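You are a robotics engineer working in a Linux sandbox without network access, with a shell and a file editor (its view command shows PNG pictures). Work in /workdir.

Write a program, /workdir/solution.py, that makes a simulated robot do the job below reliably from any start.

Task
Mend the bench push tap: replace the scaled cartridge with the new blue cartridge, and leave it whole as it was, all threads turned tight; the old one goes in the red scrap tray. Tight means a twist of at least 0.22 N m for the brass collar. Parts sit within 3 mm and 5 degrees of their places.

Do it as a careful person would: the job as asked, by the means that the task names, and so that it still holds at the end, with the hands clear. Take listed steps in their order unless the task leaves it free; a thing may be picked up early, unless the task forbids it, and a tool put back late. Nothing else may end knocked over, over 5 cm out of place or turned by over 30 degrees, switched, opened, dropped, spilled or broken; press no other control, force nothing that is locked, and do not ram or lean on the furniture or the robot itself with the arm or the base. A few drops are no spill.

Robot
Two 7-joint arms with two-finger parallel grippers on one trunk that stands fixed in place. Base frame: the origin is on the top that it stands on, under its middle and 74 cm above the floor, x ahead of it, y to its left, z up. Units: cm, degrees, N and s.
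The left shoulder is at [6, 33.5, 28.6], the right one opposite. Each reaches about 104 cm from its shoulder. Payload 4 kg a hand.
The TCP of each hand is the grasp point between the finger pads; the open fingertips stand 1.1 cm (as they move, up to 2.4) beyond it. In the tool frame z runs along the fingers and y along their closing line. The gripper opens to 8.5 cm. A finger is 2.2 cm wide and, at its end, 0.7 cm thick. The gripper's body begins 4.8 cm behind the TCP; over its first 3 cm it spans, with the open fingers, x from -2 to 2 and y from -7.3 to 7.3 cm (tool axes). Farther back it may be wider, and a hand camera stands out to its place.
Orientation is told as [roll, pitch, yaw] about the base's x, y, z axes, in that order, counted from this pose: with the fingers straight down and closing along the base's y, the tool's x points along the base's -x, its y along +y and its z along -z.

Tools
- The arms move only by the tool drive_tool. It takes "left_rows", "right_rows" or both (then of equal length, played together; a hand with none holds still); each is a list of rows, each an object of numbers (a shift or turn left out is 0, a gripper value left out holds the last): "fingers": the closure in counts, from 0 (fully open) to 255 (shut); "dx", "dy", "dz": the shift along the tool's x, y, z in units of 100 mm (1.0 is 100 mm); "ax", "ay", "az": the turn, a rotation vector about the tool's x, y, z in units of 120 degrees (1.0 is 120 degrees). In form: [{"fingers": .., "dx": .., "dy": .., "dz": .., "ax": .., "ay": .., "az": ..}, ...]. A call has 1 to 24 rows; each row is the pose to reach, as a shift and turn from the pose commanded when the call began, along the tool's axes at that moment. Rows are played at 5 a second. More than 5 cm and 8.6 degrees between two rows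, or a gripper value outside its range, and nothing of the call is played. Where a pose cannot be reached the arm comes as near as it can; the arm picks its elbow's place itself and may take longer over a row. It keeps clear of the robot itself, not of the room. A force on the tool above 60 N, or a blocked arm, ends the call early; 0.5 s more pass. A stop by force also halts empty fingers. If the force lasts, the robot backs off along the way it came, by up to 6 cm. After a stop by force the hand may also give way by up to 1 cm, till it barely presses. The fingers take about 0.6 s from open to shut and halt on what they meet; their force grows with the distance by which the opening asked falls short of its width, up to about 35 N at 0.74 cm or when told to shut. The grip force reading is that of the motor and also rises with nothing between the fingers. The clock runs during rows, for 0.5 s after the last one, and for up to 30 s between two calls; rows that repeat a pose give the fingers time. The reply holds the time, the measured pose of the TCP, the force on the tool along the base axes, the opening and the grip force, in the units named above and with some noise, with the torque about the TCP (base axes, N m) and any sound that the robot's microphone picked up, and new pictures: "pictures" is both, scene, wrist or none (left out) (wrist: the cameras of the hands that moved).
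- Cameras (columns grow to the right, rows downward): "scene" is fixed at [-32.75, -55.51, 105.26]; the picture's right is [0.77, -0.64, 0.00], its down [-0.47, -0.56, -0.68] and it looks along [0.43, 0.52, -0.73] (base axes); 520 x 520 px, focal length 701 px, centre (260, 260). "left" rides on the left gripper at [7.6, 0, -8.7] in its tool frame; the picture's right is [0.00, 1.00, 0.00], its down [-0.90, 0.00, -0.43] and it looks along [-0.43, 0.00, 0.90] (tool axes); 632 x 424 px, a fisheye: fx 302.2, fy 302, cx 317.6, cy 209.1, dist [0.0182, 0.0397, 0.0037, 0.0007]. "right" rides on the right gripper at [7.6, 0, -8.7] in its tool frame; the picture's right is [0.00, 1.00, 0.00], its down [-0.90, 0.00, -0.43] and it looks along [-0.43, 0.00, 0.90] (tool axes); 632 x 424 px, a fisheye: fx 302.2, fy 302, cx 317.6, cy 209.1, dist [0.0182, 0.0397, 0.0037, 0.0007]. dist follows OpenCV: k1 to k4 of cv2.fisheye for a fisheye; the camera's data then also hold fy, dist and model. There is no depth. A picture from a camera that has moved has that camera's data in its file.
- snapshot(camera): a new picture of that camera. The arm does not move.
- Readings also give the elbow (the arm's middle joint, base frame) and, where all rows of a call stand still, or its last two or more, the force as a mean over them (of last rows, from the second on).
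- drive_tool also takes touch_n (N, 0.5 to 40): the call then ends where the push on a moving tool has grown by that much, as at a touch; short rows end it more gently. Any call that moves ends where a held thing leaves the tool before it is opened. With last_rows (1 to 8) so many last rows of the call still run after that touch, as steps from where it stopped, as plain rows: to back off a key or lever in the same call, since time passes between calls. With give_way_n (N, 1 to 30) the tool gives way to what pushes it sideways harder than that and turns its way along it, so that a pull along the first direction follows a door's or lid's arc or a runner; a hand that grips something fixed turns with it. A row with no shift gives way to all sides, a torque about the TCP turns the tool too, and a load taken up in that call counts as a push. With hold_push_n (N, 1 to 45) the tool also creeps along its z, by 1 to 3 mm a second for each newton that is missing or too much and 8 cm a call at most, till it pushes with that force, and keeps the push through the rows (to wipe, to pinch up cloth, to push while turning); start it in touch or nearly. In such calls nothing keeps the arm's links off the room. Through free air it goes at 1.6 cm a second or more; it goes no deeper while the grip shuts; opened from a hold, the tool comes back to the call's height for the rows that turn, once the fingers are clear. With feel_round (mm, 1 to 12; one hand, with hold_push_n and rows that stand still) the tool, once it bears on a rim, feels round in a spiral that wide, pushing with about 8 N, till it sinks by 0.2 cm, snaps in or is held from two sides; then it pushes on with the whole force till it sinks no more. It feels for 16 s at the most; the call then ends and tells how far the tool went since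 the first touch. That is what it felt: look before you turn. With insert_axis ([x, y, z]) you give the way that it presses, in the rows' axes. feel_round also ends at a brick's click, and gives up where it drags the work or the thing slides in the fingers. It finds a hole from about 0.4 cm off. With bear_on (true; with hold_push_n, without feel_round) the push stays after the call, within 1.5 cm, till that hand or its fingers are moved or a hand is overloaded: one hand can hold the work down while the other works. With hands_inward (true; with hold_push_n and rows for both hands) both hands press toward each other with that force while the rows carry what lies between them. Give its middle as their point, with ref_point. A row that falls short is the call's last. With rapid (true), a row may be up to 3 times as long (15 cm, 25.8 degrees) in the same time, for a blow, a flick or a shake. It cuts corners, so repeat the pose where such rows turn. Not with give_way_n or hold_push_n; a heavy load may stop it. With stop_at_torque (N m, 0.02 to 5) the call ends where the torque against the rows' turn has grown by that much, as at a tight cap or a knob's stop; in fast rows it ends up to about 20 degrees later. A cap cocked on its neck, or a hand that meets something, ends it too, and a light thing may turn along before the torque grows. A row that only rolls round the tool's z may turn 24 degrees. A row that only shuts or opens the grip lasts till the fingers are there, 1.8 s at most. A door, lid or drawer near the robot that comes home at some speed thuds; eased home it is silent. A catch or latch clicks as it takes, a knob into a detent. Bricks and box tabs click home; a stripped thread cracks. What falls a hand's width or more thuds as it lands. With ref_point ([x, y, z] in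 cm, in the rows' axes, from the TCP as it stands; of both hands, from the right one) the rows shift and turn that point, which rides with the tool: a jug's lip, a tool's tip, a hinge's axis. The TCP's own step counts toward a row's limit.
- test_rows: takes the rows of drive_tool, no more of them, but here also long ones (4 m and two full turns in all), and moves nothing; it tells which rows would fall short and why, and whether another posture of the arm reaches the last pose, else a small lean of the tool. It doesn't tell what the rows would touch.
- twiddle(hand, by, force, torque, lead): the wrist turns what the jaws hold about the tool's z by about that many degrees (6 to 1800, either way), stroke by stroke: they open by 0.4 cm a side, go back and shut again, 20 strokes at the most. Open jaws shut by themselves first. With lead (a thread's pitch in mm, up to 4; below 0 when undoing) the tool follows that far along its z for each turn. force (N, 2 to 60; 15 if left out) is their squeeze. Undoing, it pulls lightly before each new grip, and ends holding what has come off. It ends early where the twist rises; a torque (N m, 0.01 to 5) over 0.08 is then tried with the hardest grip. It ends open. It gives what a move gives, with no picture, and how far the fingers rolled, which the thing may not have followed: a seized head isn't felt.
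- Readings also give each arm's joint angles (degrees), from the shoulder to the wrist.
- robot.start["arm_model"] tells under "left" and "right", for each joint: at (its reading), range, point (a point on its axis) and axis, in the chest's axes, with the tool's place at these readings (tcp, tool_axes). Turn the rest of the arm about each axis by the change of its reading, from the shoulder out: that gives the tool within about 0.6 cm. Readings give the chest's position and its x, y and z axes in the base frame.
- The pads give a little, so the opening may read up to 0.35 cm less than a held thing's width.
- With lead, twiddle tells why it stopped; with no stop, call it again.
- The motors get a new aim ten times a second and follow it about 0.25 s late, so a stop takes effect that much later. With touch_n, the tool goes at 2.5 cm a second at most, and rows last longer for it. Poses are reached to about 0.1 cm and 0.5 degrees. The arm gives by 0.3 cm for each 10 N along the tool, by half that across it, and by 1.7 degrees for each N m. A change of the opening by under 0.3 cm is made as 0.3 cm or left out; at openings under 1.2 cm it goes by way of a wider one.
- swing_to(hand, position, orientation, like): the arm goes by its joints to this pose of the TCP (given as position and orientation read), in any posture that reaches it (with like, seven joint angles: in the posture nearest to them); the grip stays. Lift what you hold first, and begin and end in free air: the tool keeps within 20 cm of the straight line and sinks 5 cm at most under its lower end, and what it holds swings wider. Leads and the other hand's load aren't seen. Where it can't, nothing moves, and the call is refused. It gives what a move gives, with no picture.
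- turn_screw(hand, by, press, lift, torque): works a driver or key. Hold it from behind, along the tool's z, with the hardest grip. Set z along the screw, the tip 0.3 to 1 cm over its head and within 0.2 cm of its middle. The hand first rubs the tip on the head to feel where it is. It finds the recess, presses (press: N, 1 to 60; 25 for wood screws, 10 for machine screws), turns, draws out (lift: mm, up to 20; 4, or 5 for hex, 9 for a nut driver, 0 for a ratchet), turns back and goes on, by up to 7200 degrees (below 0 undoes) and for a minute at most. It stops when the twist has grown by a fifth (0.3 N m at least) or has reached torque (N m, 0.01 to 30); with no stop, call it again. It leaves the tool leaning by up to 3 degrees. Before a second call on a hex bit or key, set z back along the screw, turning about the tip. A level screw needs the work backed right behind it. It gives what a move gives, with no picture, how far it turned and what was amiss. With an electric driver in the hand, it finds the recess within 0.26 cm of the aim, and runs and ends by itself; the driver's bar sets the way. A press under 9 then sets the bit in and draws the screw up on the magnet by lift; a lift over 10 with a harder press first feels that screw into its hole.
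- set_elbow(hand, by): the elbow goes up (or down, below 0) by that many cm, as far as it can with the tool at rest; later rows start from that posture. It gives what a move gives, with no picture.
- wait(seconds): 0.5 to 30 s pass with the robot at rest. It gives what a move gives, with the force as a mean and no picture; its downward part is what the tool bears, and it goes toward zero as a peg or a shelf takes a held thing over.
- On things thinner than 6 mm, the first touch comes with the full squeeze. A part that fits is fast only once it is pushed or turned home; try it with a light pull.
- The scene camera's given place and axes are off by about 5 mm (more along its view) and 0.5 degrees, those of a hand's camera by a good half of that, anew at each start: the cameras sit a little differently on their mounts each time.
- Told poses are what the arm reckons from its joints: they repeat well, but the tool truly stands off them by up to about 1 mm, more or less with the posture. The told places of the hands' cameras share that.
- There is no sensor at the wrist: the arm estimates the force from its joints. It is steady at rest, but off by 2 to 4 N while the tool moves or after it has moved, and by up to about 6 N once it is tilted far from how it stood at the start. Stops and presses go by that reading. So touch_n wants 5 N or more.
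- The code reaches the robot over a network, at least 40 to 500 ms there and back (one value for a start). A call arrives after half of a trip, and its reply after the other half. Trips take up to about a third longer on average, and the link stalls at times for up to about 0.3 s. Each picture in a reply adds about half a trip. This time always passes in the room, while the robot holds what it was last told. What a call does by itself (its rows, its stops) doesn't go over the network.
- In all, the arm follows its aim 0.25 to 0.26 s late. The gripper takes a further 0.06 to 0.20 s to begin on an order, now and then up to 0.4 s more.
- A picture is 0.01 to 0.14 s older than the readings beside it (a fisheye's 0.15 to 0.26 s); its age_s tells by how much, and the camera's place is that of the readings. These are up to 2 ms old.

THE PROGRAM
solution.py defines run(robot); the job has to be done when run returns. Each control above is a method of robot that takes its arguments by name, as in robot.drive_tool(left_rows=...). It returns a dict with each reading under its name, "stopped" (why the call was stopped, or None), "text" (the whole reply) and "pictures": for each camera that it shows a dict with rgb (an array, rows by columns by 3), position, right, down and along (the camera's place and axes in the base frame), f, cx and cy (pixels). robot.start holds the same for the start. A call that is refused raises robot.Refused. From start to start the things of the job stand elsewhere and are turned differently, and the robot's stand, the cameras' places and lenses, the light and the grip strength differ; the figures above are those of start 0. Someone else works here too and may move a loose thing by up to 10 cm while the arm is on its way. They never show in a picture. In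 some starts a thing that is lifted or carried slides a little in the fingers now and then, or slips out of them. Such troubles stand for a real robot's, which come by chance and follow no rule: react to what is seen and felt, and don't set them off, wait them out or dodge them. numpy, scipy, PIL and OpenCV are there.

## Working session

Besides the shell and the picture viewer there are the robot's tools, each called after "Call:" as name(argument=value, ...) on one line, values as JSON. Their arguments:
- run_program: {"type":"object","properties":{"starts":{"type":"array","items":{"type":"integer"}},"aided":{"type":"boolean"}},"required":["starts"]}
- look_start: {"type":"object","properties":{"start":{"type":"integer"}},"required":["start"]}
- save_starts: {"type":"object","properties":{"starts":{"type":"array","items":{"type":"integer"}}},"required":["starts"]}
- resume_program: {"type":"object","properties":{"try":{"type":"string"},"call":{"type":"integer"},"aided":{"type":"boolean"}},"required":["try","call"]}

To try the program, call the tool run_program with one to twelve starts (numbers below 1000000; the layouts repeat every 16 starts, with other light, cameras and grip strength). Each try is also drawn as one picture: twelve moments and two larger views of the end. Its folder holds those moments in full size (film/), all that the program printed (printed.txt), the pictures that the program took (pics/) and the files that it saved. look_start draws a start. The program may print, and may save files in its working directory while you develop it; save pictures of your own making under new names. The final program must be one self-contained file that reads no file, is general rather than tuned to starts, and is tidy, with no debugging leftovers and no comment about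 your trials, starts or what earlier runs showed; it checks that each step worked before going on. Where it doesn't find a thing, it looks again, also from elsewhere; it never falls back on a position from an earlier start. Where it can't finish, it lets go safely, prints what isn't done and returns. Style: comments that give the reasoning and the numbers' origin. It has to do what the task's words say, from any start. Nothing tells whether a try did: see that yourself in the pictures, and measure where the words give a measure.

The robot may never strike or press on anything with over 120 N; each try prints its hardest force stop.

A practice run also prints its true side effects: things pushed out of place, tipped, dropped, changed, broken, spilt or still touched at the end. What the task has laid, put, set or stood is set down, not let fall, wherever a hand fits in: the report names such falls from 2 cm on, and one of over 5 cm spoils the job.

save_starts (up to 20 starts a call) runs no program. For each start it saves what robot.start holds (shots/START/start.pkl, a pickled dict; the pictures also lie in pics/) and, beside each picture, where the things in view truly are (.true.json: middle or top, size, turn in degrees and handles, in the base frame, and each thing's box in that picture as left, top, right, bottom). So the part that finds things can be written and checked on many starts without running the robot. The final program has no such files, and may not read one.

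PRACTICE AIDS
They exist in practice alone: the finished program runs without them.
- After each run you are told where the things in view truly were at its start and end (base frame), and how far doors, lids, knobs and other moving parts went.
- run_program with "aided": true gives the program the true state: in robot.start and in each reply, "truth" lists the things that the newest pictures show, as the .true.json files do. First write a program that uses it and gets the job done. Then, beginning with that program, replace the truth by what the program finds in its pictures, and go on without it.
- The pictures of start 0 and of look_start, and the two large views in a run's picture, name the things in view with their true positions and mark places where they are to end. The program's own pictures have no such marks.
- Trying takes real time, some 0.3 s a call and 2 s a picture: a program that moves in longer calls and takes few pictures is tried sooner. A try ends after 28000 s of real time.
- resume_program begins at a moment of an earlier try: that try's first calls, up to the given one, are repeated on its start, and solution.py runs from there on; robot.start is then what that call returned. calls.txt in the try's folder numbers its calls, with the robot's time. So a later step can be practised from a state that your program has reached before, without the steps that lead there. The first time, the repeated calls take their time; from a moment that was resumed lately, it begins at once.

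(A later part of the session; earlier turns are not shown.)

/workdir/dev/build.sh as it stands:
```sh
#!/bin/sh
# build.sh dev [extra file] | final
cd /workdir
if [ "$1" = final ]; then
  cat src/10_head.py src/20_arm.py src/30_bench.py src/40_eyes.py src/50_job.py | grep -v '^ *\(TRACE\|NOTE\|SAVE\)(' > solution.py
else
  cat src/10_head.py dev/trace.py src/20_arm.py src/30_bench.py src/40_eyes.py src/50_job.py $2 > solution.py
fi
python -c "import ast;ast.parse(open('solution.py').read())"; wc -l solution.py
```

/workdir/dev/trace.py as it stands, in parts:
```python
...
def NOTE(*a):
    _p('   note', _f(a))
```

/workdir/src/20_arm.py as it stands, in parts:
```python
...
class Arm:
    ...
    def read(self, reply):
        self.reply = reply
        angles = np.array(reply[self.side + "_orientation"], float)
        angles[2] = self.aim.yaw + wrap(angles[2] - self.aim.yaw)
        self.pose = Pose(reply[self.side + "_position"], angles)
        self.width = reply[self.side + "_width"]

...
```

```bash
cd /workdir; cat src/30_bench.py; cat dev/trace.py
```

```text
# ---------------------------------------------------------------------- the bench and free room

TRAY_SIZE = (13.0, 11.0, 3.2)
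TRAY_FLOOR = 0.4
PLATE_SIZE = (9.0, 12.0, 0.5)   # the tap's blue plate; the spout runs along its short side
SPOUT = ((2.0, 5.5), (9.5, 8.0))    # its two ends: how far out from the tap's axis, and how high
LEAFLET_RISE = (14.0, 26.5)     # how far its top edge is behind and above its bottom edge
LEAFLET_WIDTH = 42.0
WORK_AREA = ((-2.0, 40.0), (-34.0, 34.0))    # x and y: the bench top between the two arms


def box(middle, axes, size):
    """A solid, as the function that gives the distance of points from it (below 0 inside)."""
    def distance(points):
        out = np.abs((points - middle) @ axes.T) - np.array(size) / 2
        return np.linalg.norm(np.maximum(out, 0), axis=-1) + np.minimum(out.max(-1), 0)
    return distance


def block(place, size):
    """An upright box whose first side runs along the place's level axis."""
    return box(place.foot + size[2] / 2 * UP, np.array([place.axis, np.cross(UP, place.axis), UP]), size)


def rod(start, end, radius):
    start, end = np.array(start, float), np.array(end, float)
    axis, length = unit(end - start), np.linalg.norm(end - start)

    def distance(points):
        offset = points - (start + end) / 2
        along = offset @ axis
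        out = np.stack([np.abs(along) - length / 2,
                        np.linalg.norm(offset - along[..., None] * axis, axis=-1) - radius], -1)
        return np.linalg.norm(np.maximum(out, 0), axis=-1) + np.minimum(out.max(-1), 0)
    return distance


# The robot's own fixed pieces: the trunk's foot, bar and mast, and the two arms' columns.
ROBOT_SOLIDS = [rod([0, 0, 0], [0, 0, 8.5], 4.9), box([-3.0, 0, 9.7], np.eye(3), (19.0, 4.8, 2.8)),
                rod([-0.8, 0, 11], [-13, 0, 60], 1.9),
                rod([6, 33.5, 0], [6, 33.5, 45], 5.5), rod([6, -33.5, 0], [6, -33.5, 45], 5.5)]


def hand_points(opening):
    """Points about 1 cm apart over the hand's outline, in the tool frame."""
    tip, half = tip_reach(opening), opening / 2
    # From the fingertip back: z, outer y, half thickness in x.
    outline = np.array([[-9.5, 7.0, 2.0], [-6.5, max(6.3, half + 3.1), 2.0], [tip - 5.0, half + 3.3, 2.0],
                        [tip - 3.8, half + 2.2, 1.6], [tip - 3.0, half + 1.4, 1.15], [tip, half + 0.8, 1.15]])
    points = []
    for z in np.linspace(-9.5, tip, 14):
        outer, thick = (np.interp(z, outline[:, 0], outline[:, k]) for k in (1, 2))
        inner = half if z > -4.8 else 0.0
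        for y in np.linspace(inner, outer, 2 + int(outer - inner)):
            points += [(x, s * y, z) for x in (-thick, 0, thick) for s in (-1, 1)]
    for z in (-7.8, -9, -11, -14, -18, -23):
        points += [(4.0 if z > -14 else 4.7) * level(a) + z * UP for a in range(0, 360, 20)]
    # The hand camera, the box opposite to it, and the white module behind the camera.
    for xs, ys, zs in (((5, 7.5, 10), (-2, 0, 2), (-7, -9.5, -12)), ((-5, -8), (-2.5, 0, 2.5), (-8, -10.5, -13)),
                       ((5, 8), (-5, -2.5, 0, 2.5, 5), (-13.5, -17))):
        points += [(x, y, z) for x in xs for y in ys for z in zs]
    return np.array(points)


def part_points(part, place):
    """Points over a part's outline."""
    ring = level(np.arange(0, 360, 30)) @ place.frame()
    return np.vstack([place.point(height) + radius * ring
                      for low, high, radius, _, _ in part.shape for height in (low, (low + high) / 2, high)])


def part_solids(part, place):
    return [rod(place.point(low), place.point(high), radius) for low, high, radius, _, _ in part.shape]


def clearance(solids, points, poses):
    """The least distance to the solids of points that ride with the tool through these poses."""
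    cloud = np.concatenate([pose.at + points @ pose.axes.T for pose in poses])
    return min(solid(cloud).min() for solid in solids)


class Bench:
    """What is known of the things on the bench."""

    def __init__(self):
        # Each of these three is a Place with a level axis: along the spout, along the tray's long
        # side, and from the middle of the leaflet's bottom edge toward its back.
        self.tap = self.tray = self.leaflet = None
        self.places = {}    # of the parts that are not in a hand

    def seat(self, part):
        return Place(self.tap.foot + part.seat_z * UP, UP)

    def on_tap(self, place):
        return 6 < place.foot[2] < 13.5 and level_distance(place.foot, self.tap.foot) < 2.5

    def in_tray(self, point):
        return self.tray is not None and block(self.tray, TRAY_SIZE)(np.array([*point[:2], 1.0])) < 0

    def ground(self, point):
        """The point of the bench top, the tray's floor or the tap's plate that lies under a point."""
        on_plate = block(self.tap, PLATE_SIZE)(np.array([*point[:2], 0.25])) < 0
        return np.array([*point[:2], TRAY_FLOOR if self.in_tray(point) else PLATE_SIZE[2] if on_plate else 0.0])

    def put_to_rest(self, part, place):
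        """Where a part that is let go at this place comes to rest."""
        tilt = part.lying_tilt if place.lying else 0.0 if place.tilt < 90 else 180.0
        return resting(part, self.ground(place.point(part.height / 2)), tilt, bearing_of(place.axis))

    def solids(self, without=()):
        """All that a hand could run into, but for these parts."""
        solids = list(ROBOT_SOLIDS)
        if self.tap is not None:
            foot, out = self.tap.foot, self.tap.axis
            solids += [block(self.tap, PLATE_SIZE), block(self.tap, (6.0, 6.0, 3.0)),
                       rod(foot, foot + CAP.seat_z * UP, 2.4), rod(foot, foot + NECK_TOP * UP, 1.6),
                       rod(*(foot + reach * out + height * UP for reach, height in SPOUT), 1.1),
                       rod(foot + 10.6 * out + 4.8 * UP, foot + 10.2 * out + 8.8 * UP, 1.6)]
        if self.tray is not None:
            for k in range(4):
                out, deep, wide = level(bearing_of(self.tray.axis) + 90 * k), TRAY_SIZE[k % 2], TRAY_SIZE[1 - k % 2]
                solids.append(block(Place(self.tray.point(0) + (deep / 2 - 0.2) * out, out), (0.4, wide, TRAY_SIZE[2])))
        if self.leaflet is not None:
            rise = LEAFLET_RISE[0] * self.leaflet.axis + LEAFLET_RISE[1] * UP
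            along = np.cross(UP, self.leaflet.axis)
            back = np.cross(along, unit(rise))
            solids.append(box(self.leaflet.foot + rise / 2 + 8 * back, np.array([unit(rise), along, back]),
                              (np.linalg.norm(rise), LEAFLET_WIDTH, 16)))
        for part, place in self.places.items():
            if part not in without:
                solids += part_solids(part, place)
        return solids

    def free_spots(self, in_tray):
        """Points of the tray, or else of the bench top: the roomiest first, and of those the nearest."""
        spots = np.array(list(product(*(np.arange(*limits, 1.0) for limits in WORK_AREA), [0.0])))
        room = np.min([solid(spots + height * UP) for solid in self.solids() for height in (0.3, 3, 8)], axis=0)
        distance = np.linalg.norm(spots - self.tap.foot, axis=1)
        inside = block(self.tray, TRAY_SIZE)(spots + UP) < 0
        order = np.argsort(0.08 * distance - np.minimum(room, 7.0))
        wanted = (inside == in_tray) & (room > 3.0) & (in_tray | (distance < 25))
        return [self.ground(spot) for spot in spots[order[wanted[order]]][:240:3]]


# ------------------------------------------------------------------------ choosing grips and ways

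RISE = 7.5  # from a grip to its hover: the fingertips then pass over any loose part
LEANS = np.arange(-40, 51, 10)  # the tool's pitch; any more, and the camera or the box opposite meets the bench


def signed_tilt(place, yaw):
    return np.degrees(np.arctan2(place.axis @ level(yaw), place.axis[2]))


def grip_angle(grip):
    """How far a held part's axis is turned about the closing line, from pointing up the fingers."""
    return np.degrees(np.arctan2(grip.axis[0], -grip.axis[2]))


def grip_for(part, angle):
    """The place in the tool frame at which to hold a part at that angle.

    The pinch is 1 cm behind the fingertips. A slanting fingertip dips one corner, 1.1 off its
    middle, so the pinch goes that much farther up the part."""
    sin, cos = np.sin(np.radians(angle)), np.cos(np.radians(angle))
    axis, height = np.array([sin, 0, -cos]), part.tips_z + abs(cos) + 1.1 * abs(sin)
    if abs(angle) > 120:
        height = part.height - height
    return Place((tip_reach(part.grip_width) - 1.0) * UP - height * axis, axis)


def centred(grip):
    """The shut fingers centre and square a part along their closing line."""
    return Place(grip.foot * [1, 0, 1], unit(grip.axis * [1, 0, 1]))


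def pose_for(grip, place, yaw):
    """The tool's pose, with its closing line level, that brings a part so held to a place."""
    angles = [0, np.clip(wrap(grip_angle(grip) + signed_tilt(place, yaw)), LEANS[0], LEANS[-1]), yaw]
    return Pose(place.foot - Pose(place.foot, angles).axes @ grip.foot, angles)


def landing_tilt(part, grip):
    """The least tilt at which a part so held can be put to rest; it rights itself by 7 degrees."""
    return next(tilt for tilt in (0, part.lying_tilt, -part.lying_tilt, 180)
                if LEANS[0] - 7 <= wrap(grip_angle(grip) + tilt) <= LEANS[-1] + 7)


def ranked(bench, part, candidates, least_room=0.4):
    """Of (cost, arm, pose), those in reach with room for the open hand on its way down, the best first.

    A cm of room, up to 2.5, is worth 20 degrees of lean, and a clear view of the part from above
    or from close by a little less each. A half-wound wrist breaks ties."""
    solids, hand = bench.solids([part]), hand_points(part.opening)
    body, options = hand[hand[:, 2] < -4], []
    for cost, arm, pose in candidates:
        way = [pose.shifted(height * UP) for height in np.linspace(0, RISE, 4)]
        if arm.reaches(way[0]) and arm.reaches(way[-1]) and pose.at[2] + min(body @ pose.axes[2]) > 0.7:
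            room = clearance(solids, hand, way)
            if room > least_room:
                for rise in (0 * UP, RISE * pose.axes[2]):
                    sight = np.linspace(CAMERA + rise, [0, 0, 2], 12)[:9]
                    cost += 0.8 * (clearance(solids, sight, [pose]) < 0.8)
                cost += 0.05 * abs(pose.angles[1]) - min(room, 2.5) + 0.002 * abs(arm.winding(pose) - 60)
                options.append((cost, arm, pose))
    return sorted(options, key=lambda option: option[0])


def approaches(bench, part, place, arms):
    """Ways to take a part, with the first of these arms if that is as good.

    A fallen part is taken with the tool leaning one way, so that leaning the other way rights it by
    a quarter turn. The scrap needs no righting."""
    candidates = []
    for arm in arms:
        standing = abs(place.axis[2]) > 0.98
        for yaw, lean in product(arm.yaws(place.foot) if standing else bearing_of(place.axis) + 180 * np.arange(-3, 4), LEANS):
            angle = wrap(lean - signed_tilt(place, yaw))
            if not (place.lying and abs(angle) > 100):
                grip = grip_for(part, angle)
                cost = 0.3 * (arm is not arms[0]) + abs(landing_tilt(part, grip)) / 15 * (part is not OLD)
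                candidates.append((cost, arm, pose_for(grip, place, yaw)))
    return ranked(bench, part, candidates)


def landings(bench, arm, arms):
    """Ways to set the held part down: the scrap in the tray, any other part beside the tap.

    One that has to be laid on its side goes only where one of these arms can then stand it up."""
    part, tilt = arm.held, landing_tilt(arm.held, arm.grip)
    for least_room, spot in product((2.0, 0.4), bench.free_spots(in_tray=part is OLD)):
        poses = [pose_for(arm.grip, resting(part, spot, tilt, yaw), yaw) for yaw in arm.yaws(spot)]
        for option in ranked(bench, part, [(0.0, arm, pose) for pose in poses], least_room)[:8]:
            place = arm.grip.in_base(option[2])
            if tilt == 0 or part is OLD or any(landing_tilt(part, place.in_tool(pose)) == 0
                                               for _, _, pose in approaches(bench, part, place, arms)[:1]):
                yield option


def route(bench, arm, goal):
    """Up, across and down, no higher than it takes for hand and load to clear everything by 2 cm."""
    solids, points = bench.solids(), hand_points(arm.width)
    if arm.held:
        points = np.vstack([points, part_points(arm.held, arm.grip)])
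    lowest = max(arm.aim.at[2], goal.at[2])
    for height in np.arange(lowest, max(lowest, 34.0) + 2.0, 2.0):
        start, end = arm.aim.at_height(height), goal.at_height(height)
        across = between(start, end, 1.5, 8.0)
        if all(arm.reaches(pose) for pose in across[2:]) and clearance(solids, points, across) > 2.0:
            break
    return start, end, goal


import pickle as _pickle, sys as _sys
_LOG = open('log.txt', 'w', buffering=1)
def _p(*a): print(*a, file=_LOG)
_SHOTS = [0]
def _truth(r):
    return {t['name'].split()[0]: (t['centre'], t['tilt']) for t in r.get('truth') or [] if t['name'] in ('brass collar', 'scaled cartridge', 'blue cartridge', 'chrome push cap')}
def TRACE(arm, what, more=None):
    r, h = arm.reply, arm.side
    extra = [l[:150] for l in r['text'].split('\n') if not l.startswith(('left_', 'right_', 'chest', 'clock', 'truth', 'pictures', 'right joints', 'left joints', 'stopped'))]
    _p(f"{r['clock']:6.1f} {h[0]} {what} {more or ''}", r[h + '_position'], np.round(arm.pose.angles, 1).tolist(), 'F', r[h + '_wrist_force'], 'Tz', r[h + '_ft_torque'][2], 'w', arm.width, 'j7', r[h + '_joint angles'][6], 'ez', r[h + '_elbow'][2], (r['stopped'] or '')[:70], extra or '')
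def SAVE(arm, r):
    _SHOTS[0] += 1; tag = _sys._getframe(2).f_code.co_name
    _pickle.dump(dict(pic=r['pictures'][arm.side], at=arm.pose.at, angles=arm.pose.angles, side=arm.side, width=arm.width, tag=tag, held=arm.held and arm.held.name, truth=r.get('truth'), cal=arm.camera_error), open(f'v{_SHOTS[0]:03d}.pkl', 'wb'))
    _p(f'   shot {_SHOTS[0]} {tag}', _truth(r))
def _f(x):
    if isinstance(x, tuple): return ' '.join(map(_f, x))
    if isinstance(x, Place): return f'<{np.round(x.foot, 2).tolist()} t{x.tilt:.0f} b{bearing_of(x.axis):.0f}>'
    if isinstance(x, (np.ndarray, float, np.floating)): return str(np.round(np.float64(x), 2).tolist())
    return str(x)
def NOTE(*a):
    _p('   note', _f(a))
```

```bash
cd /workdir; cat src/40_eyes.py
```

```text
# -------------------------------------------------------------------------------------- seeing

# How well a drawn outline agrees with a picture, from 0 to 1. Bare wood and clutter give under
# 0.3, a lying part 0.25 to 0.6, and a standing one 0.4 to 0.9.
SEEN, SURE = 0.27, 0.4


def tone(colour):
    """Two colour differences and a little of the brightness.

    Shade and mirrored things change a metal's brightness severalfold but hardly its hue, so the
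    differences are divided by most of the brightness (not by all, or dark noise would count)."""
    red, green, blue = np.moveaxis(np.asarray(colour, np.float32), -1, 0)
    bright = (red + green + blue) / 3 + 0.08
    return np.stack([(red - green) / bright ** 0.6, (blue - green) / bright ** 0.6, 0.2 * np.log(bright)], -1)


@dataclass
class Outline:
    """The edges that a thing should show: points on them, the direction across each as the camera
    sees it, and the change of tone in that direction."""
    points: np.ndarray
    across: np.ndarray
    steps: np.ndarray


def crest(place, eye):
    """The bearing, in a lying part's frame, of the line of its wall that mirrors the ceiling into the eye."""
    frame = place.frame()
    return bearing_of(level(bearing_of(frame @ (eye - place.foot))) + level(bearing_of(frame @ UP)))


def colours_seen(part, place, eye, points):
    """The colour that each ray from the eye through a point meets first.

    The ends of a standing part face the ceiling; of a lying one, its wall does for 45 degrees to
    either side of the crest. A bore is nearly black inside, unless its wide end faces up."""
    frame, top = place.frame(), level(crest(place, eye))
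    eye, ray = frame @ (eye - place.foot), (points - eye) @ frame.T
    a, b = (ray[:, :2] ** 2).sum(1), ray[:, :2] @ eye[:2]

    def within(radius):
        root = np.sqrt(np.maximum(b * b - a * (eye[:2] @ eye[:2] - radius ** 2), 0))
        return (-b - root) / a, (-b + root) / a

    nearest, mouth, seen = np.full(len(ray), np.inf), np.full(len(ray), np.inf), np.tile(WOOD, (len(ray), 1))
    for low, high, radius, bore, material in part.shape:
        first, last = np.sort((np.array([low, high]) - eye[2]) / ray[:, 2:], axis=1).T
        (wall_in, wall_out), (bore_in, bore_out) = within(radius), within(bore)
        in_bore = (bore_in < first) & (first < bore_out)
        mouth = np.where(in_bore, np.minimum(mouth, first), mouth)
        enter = np.where(in_bore, bore_out, np.maximum(wall_in, first))
        hit = (enter < np.minimum(wall_out, last)) & (enter < nearest)
        lit = np.where(enter == first, not place.lying, place.lying & ((eye + enter[:, None] * ray) @ top > 0.7071 * radius))
        nearest[hit], seen[hit] = enter[hit], np.where(lit[hit, None], *material)
    seen[mouth < nearest] *= 0.6 if place.tilt > 135 else 0.08
    return seen


def part_outline(part, place, eye):
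    """Of all the rims and flanks of a part's pieces, those across which the colour changes."""
    frame, top = place.frame(), crest(place, eye)
    toward = frame @ (eye - place.foot)
    points, tangents = [], []
    for low, high, outer, bore, _ in part.shape:
        for radius in filter(None, (outer, bore)):
            ring = level(np.arange(0, 360, 14 / radius))
            points += [radius * ring + low * UP, radius * ring + high * UP]
            tangents += [np.cross(UP, ring)] * 2
        graze = np.degrees(np.arccos(min(outer / np.hypot(*toward[:2]), 1)))
        heights = np.arange(low + 0.12, high, 0.25)[:, None] * UP
        for bearing in (bearing_of(toward) - graze, bearing_of(toward) + graze, top - 45, top + 45):
            points.append(outer * level(bearing) + heights)
            tangents.append(0 * heights + UP)
    points = place.foot + np.vstack(points) @ frame
    across = unit(np.cross(np.vstack(tangents) @ frame, points - eye))
    ahead, behind = (tone(colours_seen(part, place, eye, points + nudge * across)) for nudge in (0.003, -0.003))
    edge = (ahead != behind).any(1)
    return Outline(points[edge], across[edge], (ahead - behind)[edge])


def dot_outline(place, eye):
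    """The rim of the blue dot on the cap's top."""
    ring = level(np.arange(0, 360, 8))
    points = place.foot + CAP.shape[-1][2] * ring
    return Outline(points, unit(np.cross(np.cross(UP, ring), points - eye)), 0 * ring + tone(DOT[0]) - tone(CHROME[0]))


def straight_outline(lines, eye):
    """Straight edges (start, end, colour) with that colour on their left and wood on their right."""
    points, across, steps = [], [], []
    for start, end, colour in lines:
        along = np.linspace(start, end, int(np.linalg.norm(end - start) / 0.7) + 2)[1:-1]
        points.append(along)
        across.append(unit(np.cross(end - start, along - eye)))
        steps.append(0 * along + tone(colour) - tone(WOOD))
    return Outline(np.vstack(points), np.vstack(across), np.vstack(steps))


def box_sides(place, size, colour, eye):
    """A box's silhouette: the foot of the sides that face the eye, and the top of the others."""
    for k in range(4):
        out = level(bearing_of(place.axis) + 90 * k)
        middle, half = place.foot + size[k % 2] / 2 * out, size[1 - k % 2] / 2 * np.cross(UP, out)
        if (eye - middle) @ out < 0:
            middle = middle + size[2] * UP
        yield middle - half, middle + half, colour


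def tray_outline(place, eye):
    return straight_outline(box_sides(place, TRAY_SIZE, RED, eye), eye)


def tap_outline(place, eye):
    """The plate, and the spout's flanks to tell its front from its back."""
    root, tip = (place.point(reach) + height * UP for reach, height in SPOUT)
    middle, flank = (root + tip) / 2, 0.8 * np.cross(UP, place.axis)
    return straight_outline([*box_sides(place, PLATE_SIZE, PLATE_BLUE, eye), (middle - flank, tip - flank, CHROME[0]),
                             (tip + flank, middle + flank, CHROME[0])], eye)


def leaflet_outline(place, eye):
    """Its bottom edge and the lowest third of its sides."""
    half = LEAFLET_WIDTH / 2 * np.cross(UP, place.axis)
    rise = (LEAFLET_RISE[0] * place.axis + LEAFLET_RISE[1] * UP) / 3
    corners = [place.foot + half + rise, place.foot + half, place.foot - half, place.foot - half + rise]
    return straight_outline([(start, end, PAPER) for start, end in zip(corners, corners[1:])], eye)


def shift(vector, cost=0.0):
    """A way in which a thing may be off its guess, at its farthest, and the agreement that costs."""
    return np.array([*vector, 0, 0, 0, cost])


def turn(vector, cost=0.0):
    return np.array([0, 0, 0, *vector, cost])


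def sideways(span):
    return [shift([span, 0, 0]), shift([0, span, 0])]


class Picture:
    """A hand camera's picture, with the camera's place corrected by its mounting error."""

    def __init__(self, shot, pose, opening, error):
        self.shot, self.pose, self.opening = shot, pose, opening
        self.correct(error)
        # The wood fills much of any picture and serves as the card for exposure and colour cast.
        rgb = shot["rgb"].astype(np.float32) + 4
        red, green, blue = np.moveaxis(rgb, -1, 0)
        wood = (red > 1.08 * green) & (red < 1.45 * green) & (blue > 0.6 * green) & (blue < 0.85 * green) & (green > 50)
        card = np.median(rgb[wood] if wood.sum() > 500 else rgb.reshape(-1, 3), axis=0)
        self.tones = tone(cv2.GaussianBlur(rgb, (0, 0), 0.7) * np.float32(WOOD / card))

    def correct(self, error):
        told = np.array([self.shot[name] for name in ("right", "down", "along")]).T
        self.eye = self.shot["position"] + told @ error[:3]
        self.axes = told @ Rotation.from_rotvec(error[3:6], degrees=True).as_matrix()

    def pixels(self, points):
        """OpenCV's fisheye model."""
        local = (points - self.eye) @ self.axes
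        off = np.hypot(local[..., 0], local[..., 1]) + 1e-9
        angle = np.arctan2(off, local[..., 2])
        bent = angle * np.polyval([*self.shot["dist"][::-1], 1.0], angle ** 2)
        return (local[..., :2] * (bent / off)[..., None] * (self.shot["f"], self.shot["fy"])
                + (self.shot["cx"], self.shot["cy"]))

    def tones_at(self, points):
        """For a table of points."""
        return cv2.remap(self.tones, self.pixels(points).astype(np.float32), None, cv2.INTER_LINEAR,
                         borderMode=cv2.BORDER_REPLICATE)

    def shows(self, points, solids):
        """Which points are in the frame and hidden neither by the gripper nor by these solids."""
        pixels = self.pixels(points)
        framed = ((pixels > 3) & (pixels < np.array(self.tones.shape[1::-1]) - 4)).all(-1)
        sight = points + (np.linspace(0.1, 0.9, 24) ** 2)[:, None, None] * (self.eye - points)
        x, y, z = np.moveaxis((sight - self.pose.at) @ self.pose.axes, -1, 0)
        finger = (np.abs(np.abs(y) - self.opening / 2 - 0.6) < 0.65) & (z < tip_reach(self.opening) + 0.1)
        hidden = (finger & (np.abs(x) < 1.25)) | ((z < -4.8) & (np.abs(x) < 2.0) & (np.abs(y) < 7.3))
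        for solid in solids:
            hidden |= solid(sight) < 0
        return framed & ~hidden.any(0)

    def agreement(self, points, outline, weights, reach):
        """For each row of an outline's points: the share of its steps that the picture shows."""
        size = np.linalg.norm(outline.steps, axis=1)
        change = self.tones_at(points + reach * outline.across) - self.tones_at(points - reach * outline.across)
        found = np.clip((change * outline.steps).sum(-1) / size, -0.2 * size, size)
        # A thing that is mostly hidden must not pass on the little that shows.
        return found @ weights / max(size @ weights, 0.6 * size.sum())

    def match(self, draw, guess, ways, solids=(), pivot=0.0, reach=0.25):
        """Move a thing in these ways until its outline fits best. Returns (agreement, place).

        Tones are compared `reach` to either side of each edge, and the places tried are about that
        far apart; both shrink from round to round. Turns are about the point `pivot` up the axis."""
        ways, place = np.array(ways), guess
        best, span = np.zeros(len(ways)), np.ones(len(ways))
        for share in (1.0, 0.55, 0.3, 0.25):
            outline, middle = draw(place, self.eye), place.point(pivot)
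            weights = self.shows(outline.points, solids)
            lever = np.linalg.norm(outline.points - middle, axis=1).max()
            travel = np.linalg.norm(ways[:, :3], axis=1) + lever * np.radians(np.linalg.norm(ways[:, 3:6], axis=1))
            counts = np.clip(np.ceil(span * travel / (share * reach)), 2, 24 // len(ways)).astype(int)
            tries = np.stack(np.meshgrid(*map(np.linspace, -span, span, 2 * counts + 1)), -1).reshape(-1, len(ways))
            moves = tries @ ways[:, :6]
            points = ((outline.points - middle) @ Rotation.from_rotvec(-moves[:, 3:], degrees=True).as_matrix()
                      + middle + moves[:, None, :3])
            merit = self.agreement(points, outline, weights, share * reach) - (best + tries) ** 2 @ ways[:, 6]
            best, span = best + tries[np.argmax(merit)], span / counts
            axis = Rotation.from_rotvec(best @ ways[:, 3:6], degrees=True).apply(guess.axis)
            place = Place(guess.point(pivot) + best @ ways[:, :3] - pivot * axis, axis)
        outline = draw(place, self.eye)
        # The lens blurs an edge over a pixel and a half.
        reach = 0.4 * reach + 1.5 * np.linalg.norm(place.foot - self.eye) / self.shot["f"]
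        return self.agreement(outline.points[None], outline, self.shows(outline.points, solids), reach)[0], place

    def patches(self, colour, height, radius, solids=()):
        """Middles of the patches of this colour in a level plane of the work area, the best first."""
        cell = 0.4
        grid = np.stack(np.meshgrid(*(np.arange(*limits, cell) for limits in WORK_AREA), [height]), -1)[:, :, 0]
        off, *others = (np.linalg.norm(self.tones_at(grid) - tone(known), axis=-1) for known in (colour, WOOD, PLATE_BLUE))
        like = np.exp(-(off / 0.6 / np.linalg.norm(tone(colour) - tone(WOOD))) ** 2) * (off <= np.min(others, axis=0))
        like = cv2.GaussianBlur(like, (0, 0), 0.6 * radius / cell)
        peak = (like == cv2.dilate(like, np.ones((7, 7)))) & (like > 0.15)
        middles = grid[peak][np.argsort(-like[peak])]
        return middles[self.shows(middles, solids)][:6]

    def find_tap(self):
        """Its body splits the plate's blue in two, so a patch may be half a plate off the axis."""
        return best_of(self.match(tap_outline, Place(patch * [1, 1, 0], level(bearing)),
                                  sideways(6.0) + [turn(25 * UP)], reach=0.9)
                       for patch in self.patches(PLATE_BLUE, PLATE_SIZE[2], 4.0)[:3] for bearing in range(0, 360, 45))

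    def find_tray(self):
        return best_of(self.match(tray_outline, Place(patch * [1, 1, 0], level(bearing)),
                                  sideways(2.5) + [turn(25 * UP)], reach=0.8)
                       for patch in self.patches(RED, TRAY_SIZE[2] / 2, 5.0)[:2] for bearing in range(0, 180, 45))

    def find_leaflet(self):
        """It stands somewhere along the far side of the work area, facing the robot."""
        return best_of(self.match(leaflet_outline, Place(np.array([x, y, 0.0]), level(0.0)),
                                  [shift([7, 0, 0]), shift([0, 12, 0]), turn(20 * UP)], reach=1.2)
                       for x in (24, 36) for y in (-11, 11))

    def likeness(self, part, place, solids):
        """The share of the area within a part's outline that has about the expected tone."""
        middle, steps = place.point(part.height / 2), np.arange(-3.6, 3.7, 0.3)
        grid = middle + np.array(list(product(steps, steps))) @ Place(middle, unit(middle - self.eye)).frame()[:2]
        colours = colours_seen(part, place, self.eye, grid)
        inside = (colours != WOOD).any(1)
        off = np.linalg.norm(self.tones_at(grid[None, inside])[0] - tone(colours[inside]), axis=1)
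        shown = self.shows(grid[inside] + part.radius * unit(self.eye - middle), solids)
        return np.exp(-(off / 0.25) ** 2) @ shown / max(shown.sum(), 1)

    def refine(self, part, guess, span, solids):
        """Fit a part at rest near a guess. Only a lying one has a bearing to be found."""
        ways = sideways(span) + [turn(25 * UP)] * guess.lying
        agreement, place = self.match(partial(part_outline, part), guess, ways, solids, part.mark[0])
        return agreement * np.sqrt(self.likeness(part, place, solids)), place

    def in_hand(self, part, taken, solids):
        """Fit a held part, which may since have slid down by up to 2.4 cm and tipped by 5 degrees.

        It does not move sideways, and a step that way looks much like a slide, so that costs more."""
        closing = self.pose.axes[:, 1]
        ways = [shift(1.4 * UP), shift(0.3 * np.cross(closing, UP), 0.3), turn(5 * closing, 0.15)]
        return self.match(partial(part_outline, part), Place(taken.foot - UP, taken.axis), ways, solids, part.tips_z + 1)

    def on_tap(self, part, bench, tipping):
        """Fit a part on the tap's axis, from 0.4 under its seat to 2.8 over it."""
        guess = Place(bench.seat(part).foot + 1.2 * UP, UP)
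        ways = [shift(1.6 * UP), turn([tipping, 0, 0], 0.05), turn([0, tipping, 0], 0.05)]
        return self.match(partial(part_outline, part), guess, ways, bench.solids([part]), part.height / 2)

    def search(self, part, bench):
        """The best fit of a part anywhere: on the tap, or standing, upside down or lying beside it."""
        solids, (height, radius, colour) = bench.solids([part]), part.mark
        fits = [self.refine(part, self.on_tap(part, bench, 25.0)[1], 0.6, solids)]
        for tilt, bearings in ((0, [0]), (180, [0]), (part.lying_tilt, range(0, 360, 45))):
            plane = resting(part, 0 * UP, tilt).point(height)[2] + radius / 2
            for patch, bearing in product(self.patches(colour, plane, radius, solids), bearings):
                guess = resting(part, bench.ground(patch), tilt, bearing)
                guess.foot[:2] += (patch - guess.point(height))[:2]
                agreement, place = self.refine(part, guess, 0.5 + 0.6 * radius, solids)
                # An outline that runs into a known thing has only borrowed that thing's edges.
                if min(solid(part_points(part, place)).min() for solid in solids) > -0.9:
                    fits.append((agreement, place))
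        return best_of(fits)


def best_of(fits):
    return max(fits, key=lambda fit: fit[0], default=(0.0, None))


def mounting_error(pictures, dot):
    """Fit a hand camera's mounting error, and the place of the cap's dot, to pictures of that dot.

    Returns the error (shift and turn in the camera's axes) and the dot. The mount is told to be
    off by about 0.3 cm and 0.3 degrees; that is weighed against half a pixel for each sighting."""
    sightings = []
    for picture in pictures:
        agreement, seen = picture.match(dot_outline, Place(dot, UP), sideways(1.6))
        if agreement > SEEN / 2:    # a lamp's glare can bleach most of the dot
            sightings.append((picture, picture.pixels(seen.foot)))
    if len(sightings) < 4:
        raise GiveUp("the dot on the tap's cap was not found")

    def misses(unknowns):
        for picture, _ in sightings:
            picture.correct(unknowns[:6])
        place = np.array([*unknowns[6:], dot[2]])
        return np.hstack([picture.pixels(place) - pixel for picture, pixel in sightings] + [unknowns[:6] * 0.5 / 0.3])

    found = least_squares(misses, [0, 0, 0, 0, 0, 0, *dot[:2]], loss="soft_l1", f_scale=1.5).x
    return found[:6], np.array([*found[6:], dot[2]])
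```

```bash
cd /workdir; cat src/50_job.py
```

```text
# --------------------------------------------------------------------------- handling the parts

# From the first the whole work area shows; the others look behind the tap and into its corners.
VIEWPOINTS = ((20, 0, 30), (20, -15, 24), (20, 15, 24), (9, -13, 24), (9, 13, 24))


class Hands:
    """Looks for parts, takes them and puts them down. One arm works while the other waits aside."""

    def __init__(self, robot):
        self.bench = Bench()
        self.arm, self.other = Arm(robot, "right"), Arm(robot, "left")
        self.taps = {}  # the tap as each arm reckons it: the two differ by up to 0.2 cm

    @property
    def arms(self):
        return [self.arm, self.other]

    @staticmethod
    def rest(arm):
        """High and off to the arm's own side, where the other arm never comes."""
        at = np.array([32.0, arm.sign * 52.0, 45.0])
        if np.linalg.norm(arm.aim.at - at) > 1:
            arm.go(arm.aim.at_height(max(arm.aim.at[2], 32.0)), Pose(at, [0, 0, arm.yaw_for(at, 100)]), step=4.0)

    def use(self, arm):
        if arm is not self.arm:
            self.arm, self.other = arm, self.arm
            self.bench.tap = self.taps.get(arm, self.bench.tap)
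        self.rest(self.other)

    def travel(self, goal):
        stopped = self.arm.go(*route(self.bench, self.arm, goal))
        if stopped:
            raise Mishap(f"the arm did not arrive ({stopped})")

    def first_in_reach(self, options, what):
        """The pose of the best option that the robot itself finds in reach; its arm gets the bench."""
        for _, arm, pose in islice(options, 40):
            self.use(arm)
            if arm.can_go(*route(self.bench, arm, pose.shifted(RISE * UP)), pose):
                NOTE(what, arm.side, pose.at, pose.angles, _)
                return pose
        raise GiveUp(f"there is no way to {what}")

    # ---- looking

    def viewpoints(self):
        for winding, at in product((115, -65), VIEWPOINTS):
            pose = Pose(at, [0, 0, self.arm.yaw_for(at, winding)])
            if (clearance(self.bench.solids(), hand_points(WIDEST), [pose]) > 2.0 and self.arm.reaches(pose)
                    and self.arm.can_go(*route(self.bench, self.arm, pose))):
                yield pose

    def seek(self, name, find):
        """Look from one viewpoint after another until sure; failing that, go by the best fit."""
        fits = []
        for pose in self.viewpoints():
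            self.travel(pose)
            fits.append(find(self.arm.look()))
            NOTE("seek", name, fits[-1])
            if fits[-1][0] > SURE:
                break
        agreement, place = best_of(fits)
        if agreement < SEEN:
            raise GiveUp(f"the {name} was not found")
        return place

    def find_missing(self):
        """Nothing is planned while a thing's place is unknown."""
        bench = self.bench
        if bench.tray is None:
            bench.tray = self.seek("red scrap tray", Picture.find_tray)
        for part in (NEW, OLD, COLLAR, CAP):
            if part not in bench.places and part is not self.arm.held:
                bench.places[part] = self.seek(part.name, lambda picture: picture.search(part, bench))

    def still_there(self, picture, part):
        """Fit a part anew, unless it is hidden. False if it has moved; if it is gone, its place is forgotten."""
        bench, was = self.bench, self.bench.places[part]
        solids = bench.solids([part])
        if picture.shows(part_points(part, was), solids).mean() < 0.2:
            return True
        fit = picture.refine(part, was, 1.5, solids)
        if fit[0] < SURE:
            fit = best_of([fit, picture.search(part, bench)])
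        NOTE("still", part.name, fit)
        if fit[0] < SEEN:
            del bench.places[part]
            return False
        bench.places[part] = fit[1]
        return not was.differs(fit[1])

    def neighbours_still_there(self, picture, but):
        """The same for the loose things that are near the hand and in plain view."""
        bench, arm = self.bench, self.arm
        load, tray, still = part_solids(arm.held, arm.load) if arm.held else [], bench.tray, True
        NOTE("tray shows", picture.shows(tray_outline(tray, picture.eye).points, load).mean())
        if level_distance(tray.foot, arm.pose.at) < 15 and picture.shows(tray_outline(tray, picture.eye).points, load).mean() > 0.7:
            agreement, seen = picture.match(tray_outline, tray, sideways(2.5) + [turn(25 * UP)], load, reach=0.8)
            NOTE("tray", agreement, seen)
            bench.tray = seen if agreement > SURE else None
            still = agreement > SURE and not tray.differs(seen)
        for part, place in list(bench.places.items()):
            if (part is not but and not bench.on_tap(place) and level_distance(place.foot, arm.pose.at) < 15
                    and picture.shows(part_points(part, place), bench.solids([part]) + load).mean() > 0.9):
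                still &= self.still_there(picture, part)
        return still

    def follow_load(self):
        """Look how the held part sits in the fingers now. Returns the picture."""
        arm = self.arm
        picture = arm.look()
        agreement, place = picture.in_hand(arm.held, arm.taken.in_base(arm.pose), self.bench.solids())
        # So near the camera the fingers' shade dims it; the width already tells that it is there.
        if agreement > 0.7 * SEEN:
            arm.grip = centred(place.in_tool(arm.pose))
        NOTE("load", agreement, arm.grip, arm.load)
        return picture

    def load_height(self):
        """Of the held part's foot, as a fresh look shows it."""
        self.follow_load()
        return self.arm.load.foot[2]

    # ---- taking and putting down

    def grasp(self, part, arms=None):
        """Shut the fingers on a part, wherever it has got to."""
        for attempt in range(8):
            self.find_missing()
            place = self.bench.places[part]
            pose = self.first_in_reach(approaches(self.bench, part, place, arms or self.arms), f"take the {part.name}")
            arm, grip = self.arm, place.in_tool(pose)
            arm.fingers(part.opening)
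            self.travel(pose.shifted(RISE * UP))
            picture = arm.look()
            if not self.still_there(picture, part) or attempt < 2 and not self.neighbours_still_there(picture, part):
                continue
            pose = pose_for(grip, self.bench.places[part], pose.yaw)
            arm.settle(pose.shifted(RISE * UP))
            if not arm.feel(pose) and self.still_there(arm.look(), part) and arm.grasp(part):
                arm.taken = arm.grip = centred(self.bench.places.pop(part).in_tool(arm.pose))
                return
            arm.fingers(part.opening)
            arm.go(pose.shifted(RISE * UP))
        raise GiveUp(f"the {part.name} could not be gripped")

    def lift(self):
        """Straight up: slowly while a snap lets go, then clear of the tap or of the part's neighbours."""
        arm = self.arm
        if arm.go(arm.aim.shifted(1.5 * UP), step=0.4):
            raise GiveUp(f"the {arm.held.name} is stuck")
        arm.go(arm.aim.shifted((RISE - 1.5) * UP), step=1.5)
        self.follow_load()

    def let_go(self, place):
        """Leave the held part at that place, rise, and return the picture from there."""
        arm, part = self.arm, self.arm.held
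        self.bench.places[part] = place
        arm.fingers(part.opening)
        arm.go(arm.aim.shifted(RISE * UP))
        return arm.look()

    def set_down(self):
        """Lower the held part by touch, and open only once a look shows it on the ground."""
        arm, part, bench = self.arm, self.arm.held, self.bench
        for attempt in range(5):
            self.find_missing()
            pose = self.first_in_reach(landings(bench, arm, self.arms), f"set the {part.name} down")
            place = arm.grip.in_base(pose)
            self.travel(pose.shifted(RISE * UP))
            picture = self.follow_load()
            if attempt < 2 and not self.neighbours_still_there(picture, part):
                continue
            pose = pose_for(arm.grip, place, pose.yaw)
            arm.go(pose.shifted(2.5 * UP))
            arm.feel(pose.shifted(-0.8 * UP), 6.0)
            if self.load_height() < place.foot[2] + 0.8:
                picture = self.let_go(bench.put_to_rest(part, arm.load))
                self.still_there(picture, part)
                return picture
            arm.go(pose.shifted(RISE * UP))
        raise GiveUp(f"the {part.name} could not be set down")

    def lower_onto_tap(self, home, newtons):
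        """Line the held part up over the tap and push it down until its foot is at that height."""
        arm, bench = self.arm, self.bench
        yaw = arm.yaw_for(bench.tap.foot, 100)
        top = max([NECK_TOP] + [place.point(part.height)[2] for part, place in bench.places.items() if bench.on_tap(place)])

        def pose_at(height):
            return pose_for(arm.grip, Place(bench.tap.foot + height * UP, UP), yaw)

        for _ in range(3):
            # It may have slid down by 2 cm on the way, unseen.
            self.travel(pose_at(top + 2.5))
            self.follow_load()
            arm.settle(pose_at(top + 1.0))
            arm.feel(pose_at(home - 0.6), newtons)
            snapped = arm.heard("snap")
            if self.load_height() < home + 0.4:
                return snapped
            arm.play([arm.aim] * 3, hold_push_n=newtons, feel_round=3.0, insert_axis=(-arm.aim.axes[2]).tolist())
            snapped = arm.heard("snap")
            if self.load_height() < home + 0.4:
                return snapped
            arm.go(pose_at(top + 2.5), step=1.0)
        raise Mishap("it does not go onto the tap")

    def leave_on_tap(self, home):
        """Let go, and see that the part stays at that height, within the 3 mm that the task allows."""
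        part = self.arm.held
        picture = self.let_go(Place(self.bench.tap.foot + home * UP, UP))
        agreement, place = picture.on_tap(part, self.bench, 1.0)
        NOTE("left on tap", part.name, agreement, place)
        if agreement < SEEN or abs(place.foot[2] - home) > 0.35:
            raise Mishap("it does not sit where it should")


# ------------------------------------------------------------------------------------- the job

STROKE = (-20.0, 130.0)     # the last joint's angles between which the collar is turned
SEAT_TWIST = 0.45   # twice the 0.22 N m asked, as the estimate wanders by 0.2; the pads slip at 0.7
# For calibrating: the wrist's winding, and where the cap's dot is to be in the tool frame.
DOT_VIEWS = ((-55, (0, 0, 13)), (-55, (0, 0, 3)), (30, (0, 0, 3)), (30, (6, -5, 5)),
             (115, (0, 0, 3)), (115, (6, 5, 5)), (115, (0, 0, 15)))


class Job(Hands):
    """The steps of the repair. Each can be begun again, from wherever its part has got to."""

    def survey(self):
        """Find everything, and calibrate each camera on the tap, which is its own arm's target too."""
        bench = self.bench
        self.use(self.arm)
        bench.tap = self.seek("tap", Picture.find_tap)
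        agreement, leaflet = self.arm.look().find_leaflet()
        bench.leaflet = leaflet if agreement > SURE else None
        for arm in self.arms:
            self.use(arm)
            dot, pictures = bench.seat(CAP).point(CAP.height), []
            for winding, in_tool in DOT_VIEWS:
                pose = Pose(dot, [0, 0, arm.yaw_for(dot, winding)])
                self.travel(pose.shifted(-pose.axes @ in_tool))
                pictures.append(arm.look())
            arm.camera_error, dot = mounting_error(pictures, dot)
            # The plate looks the same from both ends; only the spout, seen from all sides, tells.
            both_ways = [Place(dot * [1, 1, 0], way * bench.tap.axis) for way in (1, -1)]
            bench.tap = self.taps[arm] = max(both_ways, key=lambda tap: sum(
                picture.match(tap_outline, tap, [turn(5 * UP)], reach=0.8)[0] for picture in pictures))
            NOTE("calibrated", arm.camera_error, bench.tap, bench.leaflet)
        bench.places.update({part: bench.seat(part) for part in (CAP, COLLAR, OLD)})
        self.find_missing()

    # ---- the collar's thread

    def stroke(self, way, press=0.0, **options):
        """Grip the collar anew and turn it by one stroke: way 1 undoes, -1 does up.

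        Returns how far it turned, and whether it was stopped. The grip is always at the seat's
        height, so it gets deeper as the collar climbs."""
        arm, tap = self.arm, self.bench.tap
        first, last = sorted(arm.yaw_for(tap.foot, winding) for winding in STROKE)[::way]
        start = pose_for(grip_for(COLLAR, 0), self.bench.seat(COLLAR), first)
        arm.fingers(COLLAR.grip_width + 1.2)
        arm.go(start, turn_step=22.0 if abs(arm.aim.angles[:2]).max() < 1 else 8.0)
        if not arm.grasp(COLLAR):
            raise Mishap("the fingers missed it")
        pressed = start.shifted(-press * UP)
        stopped = arm.go(*[pressed] * (press > 0), pressed.turned(last - first, PITCH * (last - first) / 360), **options)
        if press:
            arm.go(arm.aim.shifted(press * UP))
        return abs(arm.pose.yaw - first), bool(stopped)

    def comes_free(self):
        """Pull 0.5 cm, about 12 N on the arm's spring, and see whether the hand follows."""
        arm = self.arm
        start, height = arm.aim, arm.pose.at[2]
        arm.go(start.shifted(0.5 * UP), start.shifted(0.5 * UP))
        free = arm.pose.at[2] - height > 0.25
        arm.go(start)
        return free

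    def unscrew(self):
        for _ in range(14):
            if self.comes_free():
                return
            self.stroke(1, turn_step=15.0)
            free = Place(self.bench.seat(COLLAR).foot + PITCH * THREAD / 360 * UP, UP)
            self.arm.taken = self.arm.grip = centred(free.in_tool(self.arm.pose))
        raise GiveUp("the brass collar does not come off")

    def screw_tight(self):
        """Tight is two stops in a row by the twist, the second at once, after the thread's full length."""
        # The thread takes within a turn under 0.2 cm of press, about 6 N.
        for _ in range(3):
            turned, stopped = self.stroke(-1, press=0.2, turn_step=10.0, stop_at_torque=SEAT_TWIST)
            if not self.comes_free():
                break
        else:
            raise Mishap("its thread does not take")
        while turned < THREAD + 450:
            # Slowly in the stroke that may meet the seat: the stop comes a quarter of a second late.
            near = turned + STROKE[1] - STROKE[0] > THREAD - 90
            stopped_before = stopped
            more, stopped = self.stroke(-1, turn_step=5.0 if near else 15.0, stop_at_torque=SEAT_TWIST)
            turned += more
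            NOTE("turned", turned, stopped)
            if stopped_before and stopped and more < 25:
                if turned < THREAD - 180:
                    raise Mishap("it jams before its seat")
                return
        raise Mishap("it does not come tight")

    # ---- the steps

    def take(self, part, arms=None):
        self.grasp(part, arms)
        if part is COLLAR and self.bench.on_tap(self.arm.load):
            self.unscrew()
        self.lift()

    def put_aside(self, part):
        self.take(part)
        self.set_down()

    def scrap(self, part):
        bench = self.bench
        self.find_missing()
        over_tray = bench.tray.foot + 8 * UP
        self.take(part, [arm for arm in self.arms if arm.reaches(Pose(over_tray, [0, 0, arm.yaw_for(over_tray, 60)]))])
        self.neighbours_still_there(self.set_down(), part)
        self.find_missing()
        if not bench.in_tray(bench.places[part].point(part.height / 2)):
            raise Mishap("it is not in the tray")

    def take_upright(self, part):
        """A part that does not stand on the bench, squarely and the right way up, is first put so."""
        for _ in range(5):
            self.find_missing()
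            if self.bench.places[part].tilt < 10 and not self.bench.on_tap(self.bench.places[part]):
                self.take(part)
                if landing_tilt(part, self.arm.grip) == 0:
                    return
                self.set_down()
            else:
                self.put_aside(part)
        raise GiveUp(f"the {part.name} could not be stood up")

    def fit_cartridge(self, part):
        self.take_upright(part)
        self.lower_onto_tap(part.seat_z, 15.0)
        self.leave_on_tap(part.seat_z)

    def fit_collar(self, part):
        self.take_upright(part)
        entry = part.seat_z + PITCH * THREAD / 360
        self.lower_onto_tap(entry, 6.0)
        # The carrying grip may lean or have slid, so the turning begins with a new one.
        self.leave_on_tap(entry)
        self.grasp(part, [self.arm])
        self.screw_tight()
        self.leave_on_tap(part.seat_z)

    def fit_cap(self, part):
        self.take_upright(part)
        if not self.lower_onto_tap(part.seat_z, 25.0):
            self.arm.feel(self.arm.aim.shifted(-1.5 * UP), 38.0)
        self.leave_on_tap(part.seat_z)

    def persist(self, step, part):
        for attempt in range(5):
            try:
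                if attempt:
                    self.start_afresh(part)
                return step(part)
            except Mishap as how:
                print(f"The {part.name}: {how}.")
                NOTE("MISHAP", how)
        raise GiveUp(f"the {part.name} kept going wrong")

    def start_afresh(self, part):
        """Empty the hand, and forget where the part is, so that it is looked for."""
        if not self.arm.held:
            self.arm.fingers(part.opening)
        elif self.bench.on_tap(self.arm.load) and self.arm.load.foot[2] < NECK_TOP:
            self.let_go(self.arm.load)
        else:
            self.set_down()
        self.bench.places.pop(part, None)

    def stand_down(self):
        """Leave nothing in the hands, and the hands clear."""
        if self.arm.held:
            try:
                self.start_afresh(self.arm.held)
            except (GiveUp, Mishap):
                self.arm.held = None
                self.arm.feel(self.arm.aim.at_height(2.5), 6.0)
                self.arm.fingers(WIDEST)
        for arm in self.arms:
            self.rest(arm)


def run(robot):
    job = Job(robot)
    steps = [("take the chrome cap off", job.put_aside, CAP),
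             ("unscrew the brass collar", job.put_aside, COLLAR),
             ("put the scaled cartridge in the tray", job.scrap, OLD),
             ("fit the blue cartridge", job.fit_cartridge, NEW),
             ("screw the brass collar tight", job.fit_collar, COLLAR),
             ("press the chrome cap on", job.fit_cap, CAP)]
    try:
        job.survey()
        while steps:
            job.persist(*steps[0][1:])
            del steps[0]
        print("The tap is mended.")
    except (GiveUp, Mishap, robot.Refused) as why:
        print(f"Stopped: {why}. Not done: {'; '.join(step[0] for step in steps)}.")
    job.stand_down()
```

```bash
cd /workdir; python - <<'E'
import re
p='src/50_job.py'; s=open(p).read()
s=s.replace("""NOTE(what, arm.side, pose.at, pose.angles, _)""","""NOTE(what, arm.side, pose.at, pose.angles)""")
s=s.replace("""            except (GiveUp, Mishap):
                self.arm.held = None""","""            except (GiveUp, Mishap, self.arm.robot.Refused):
                self.arm.held = None""")
open(p,'w').write(s)
E
dev/build.sh dev
```

```text
1338 solution.py
```

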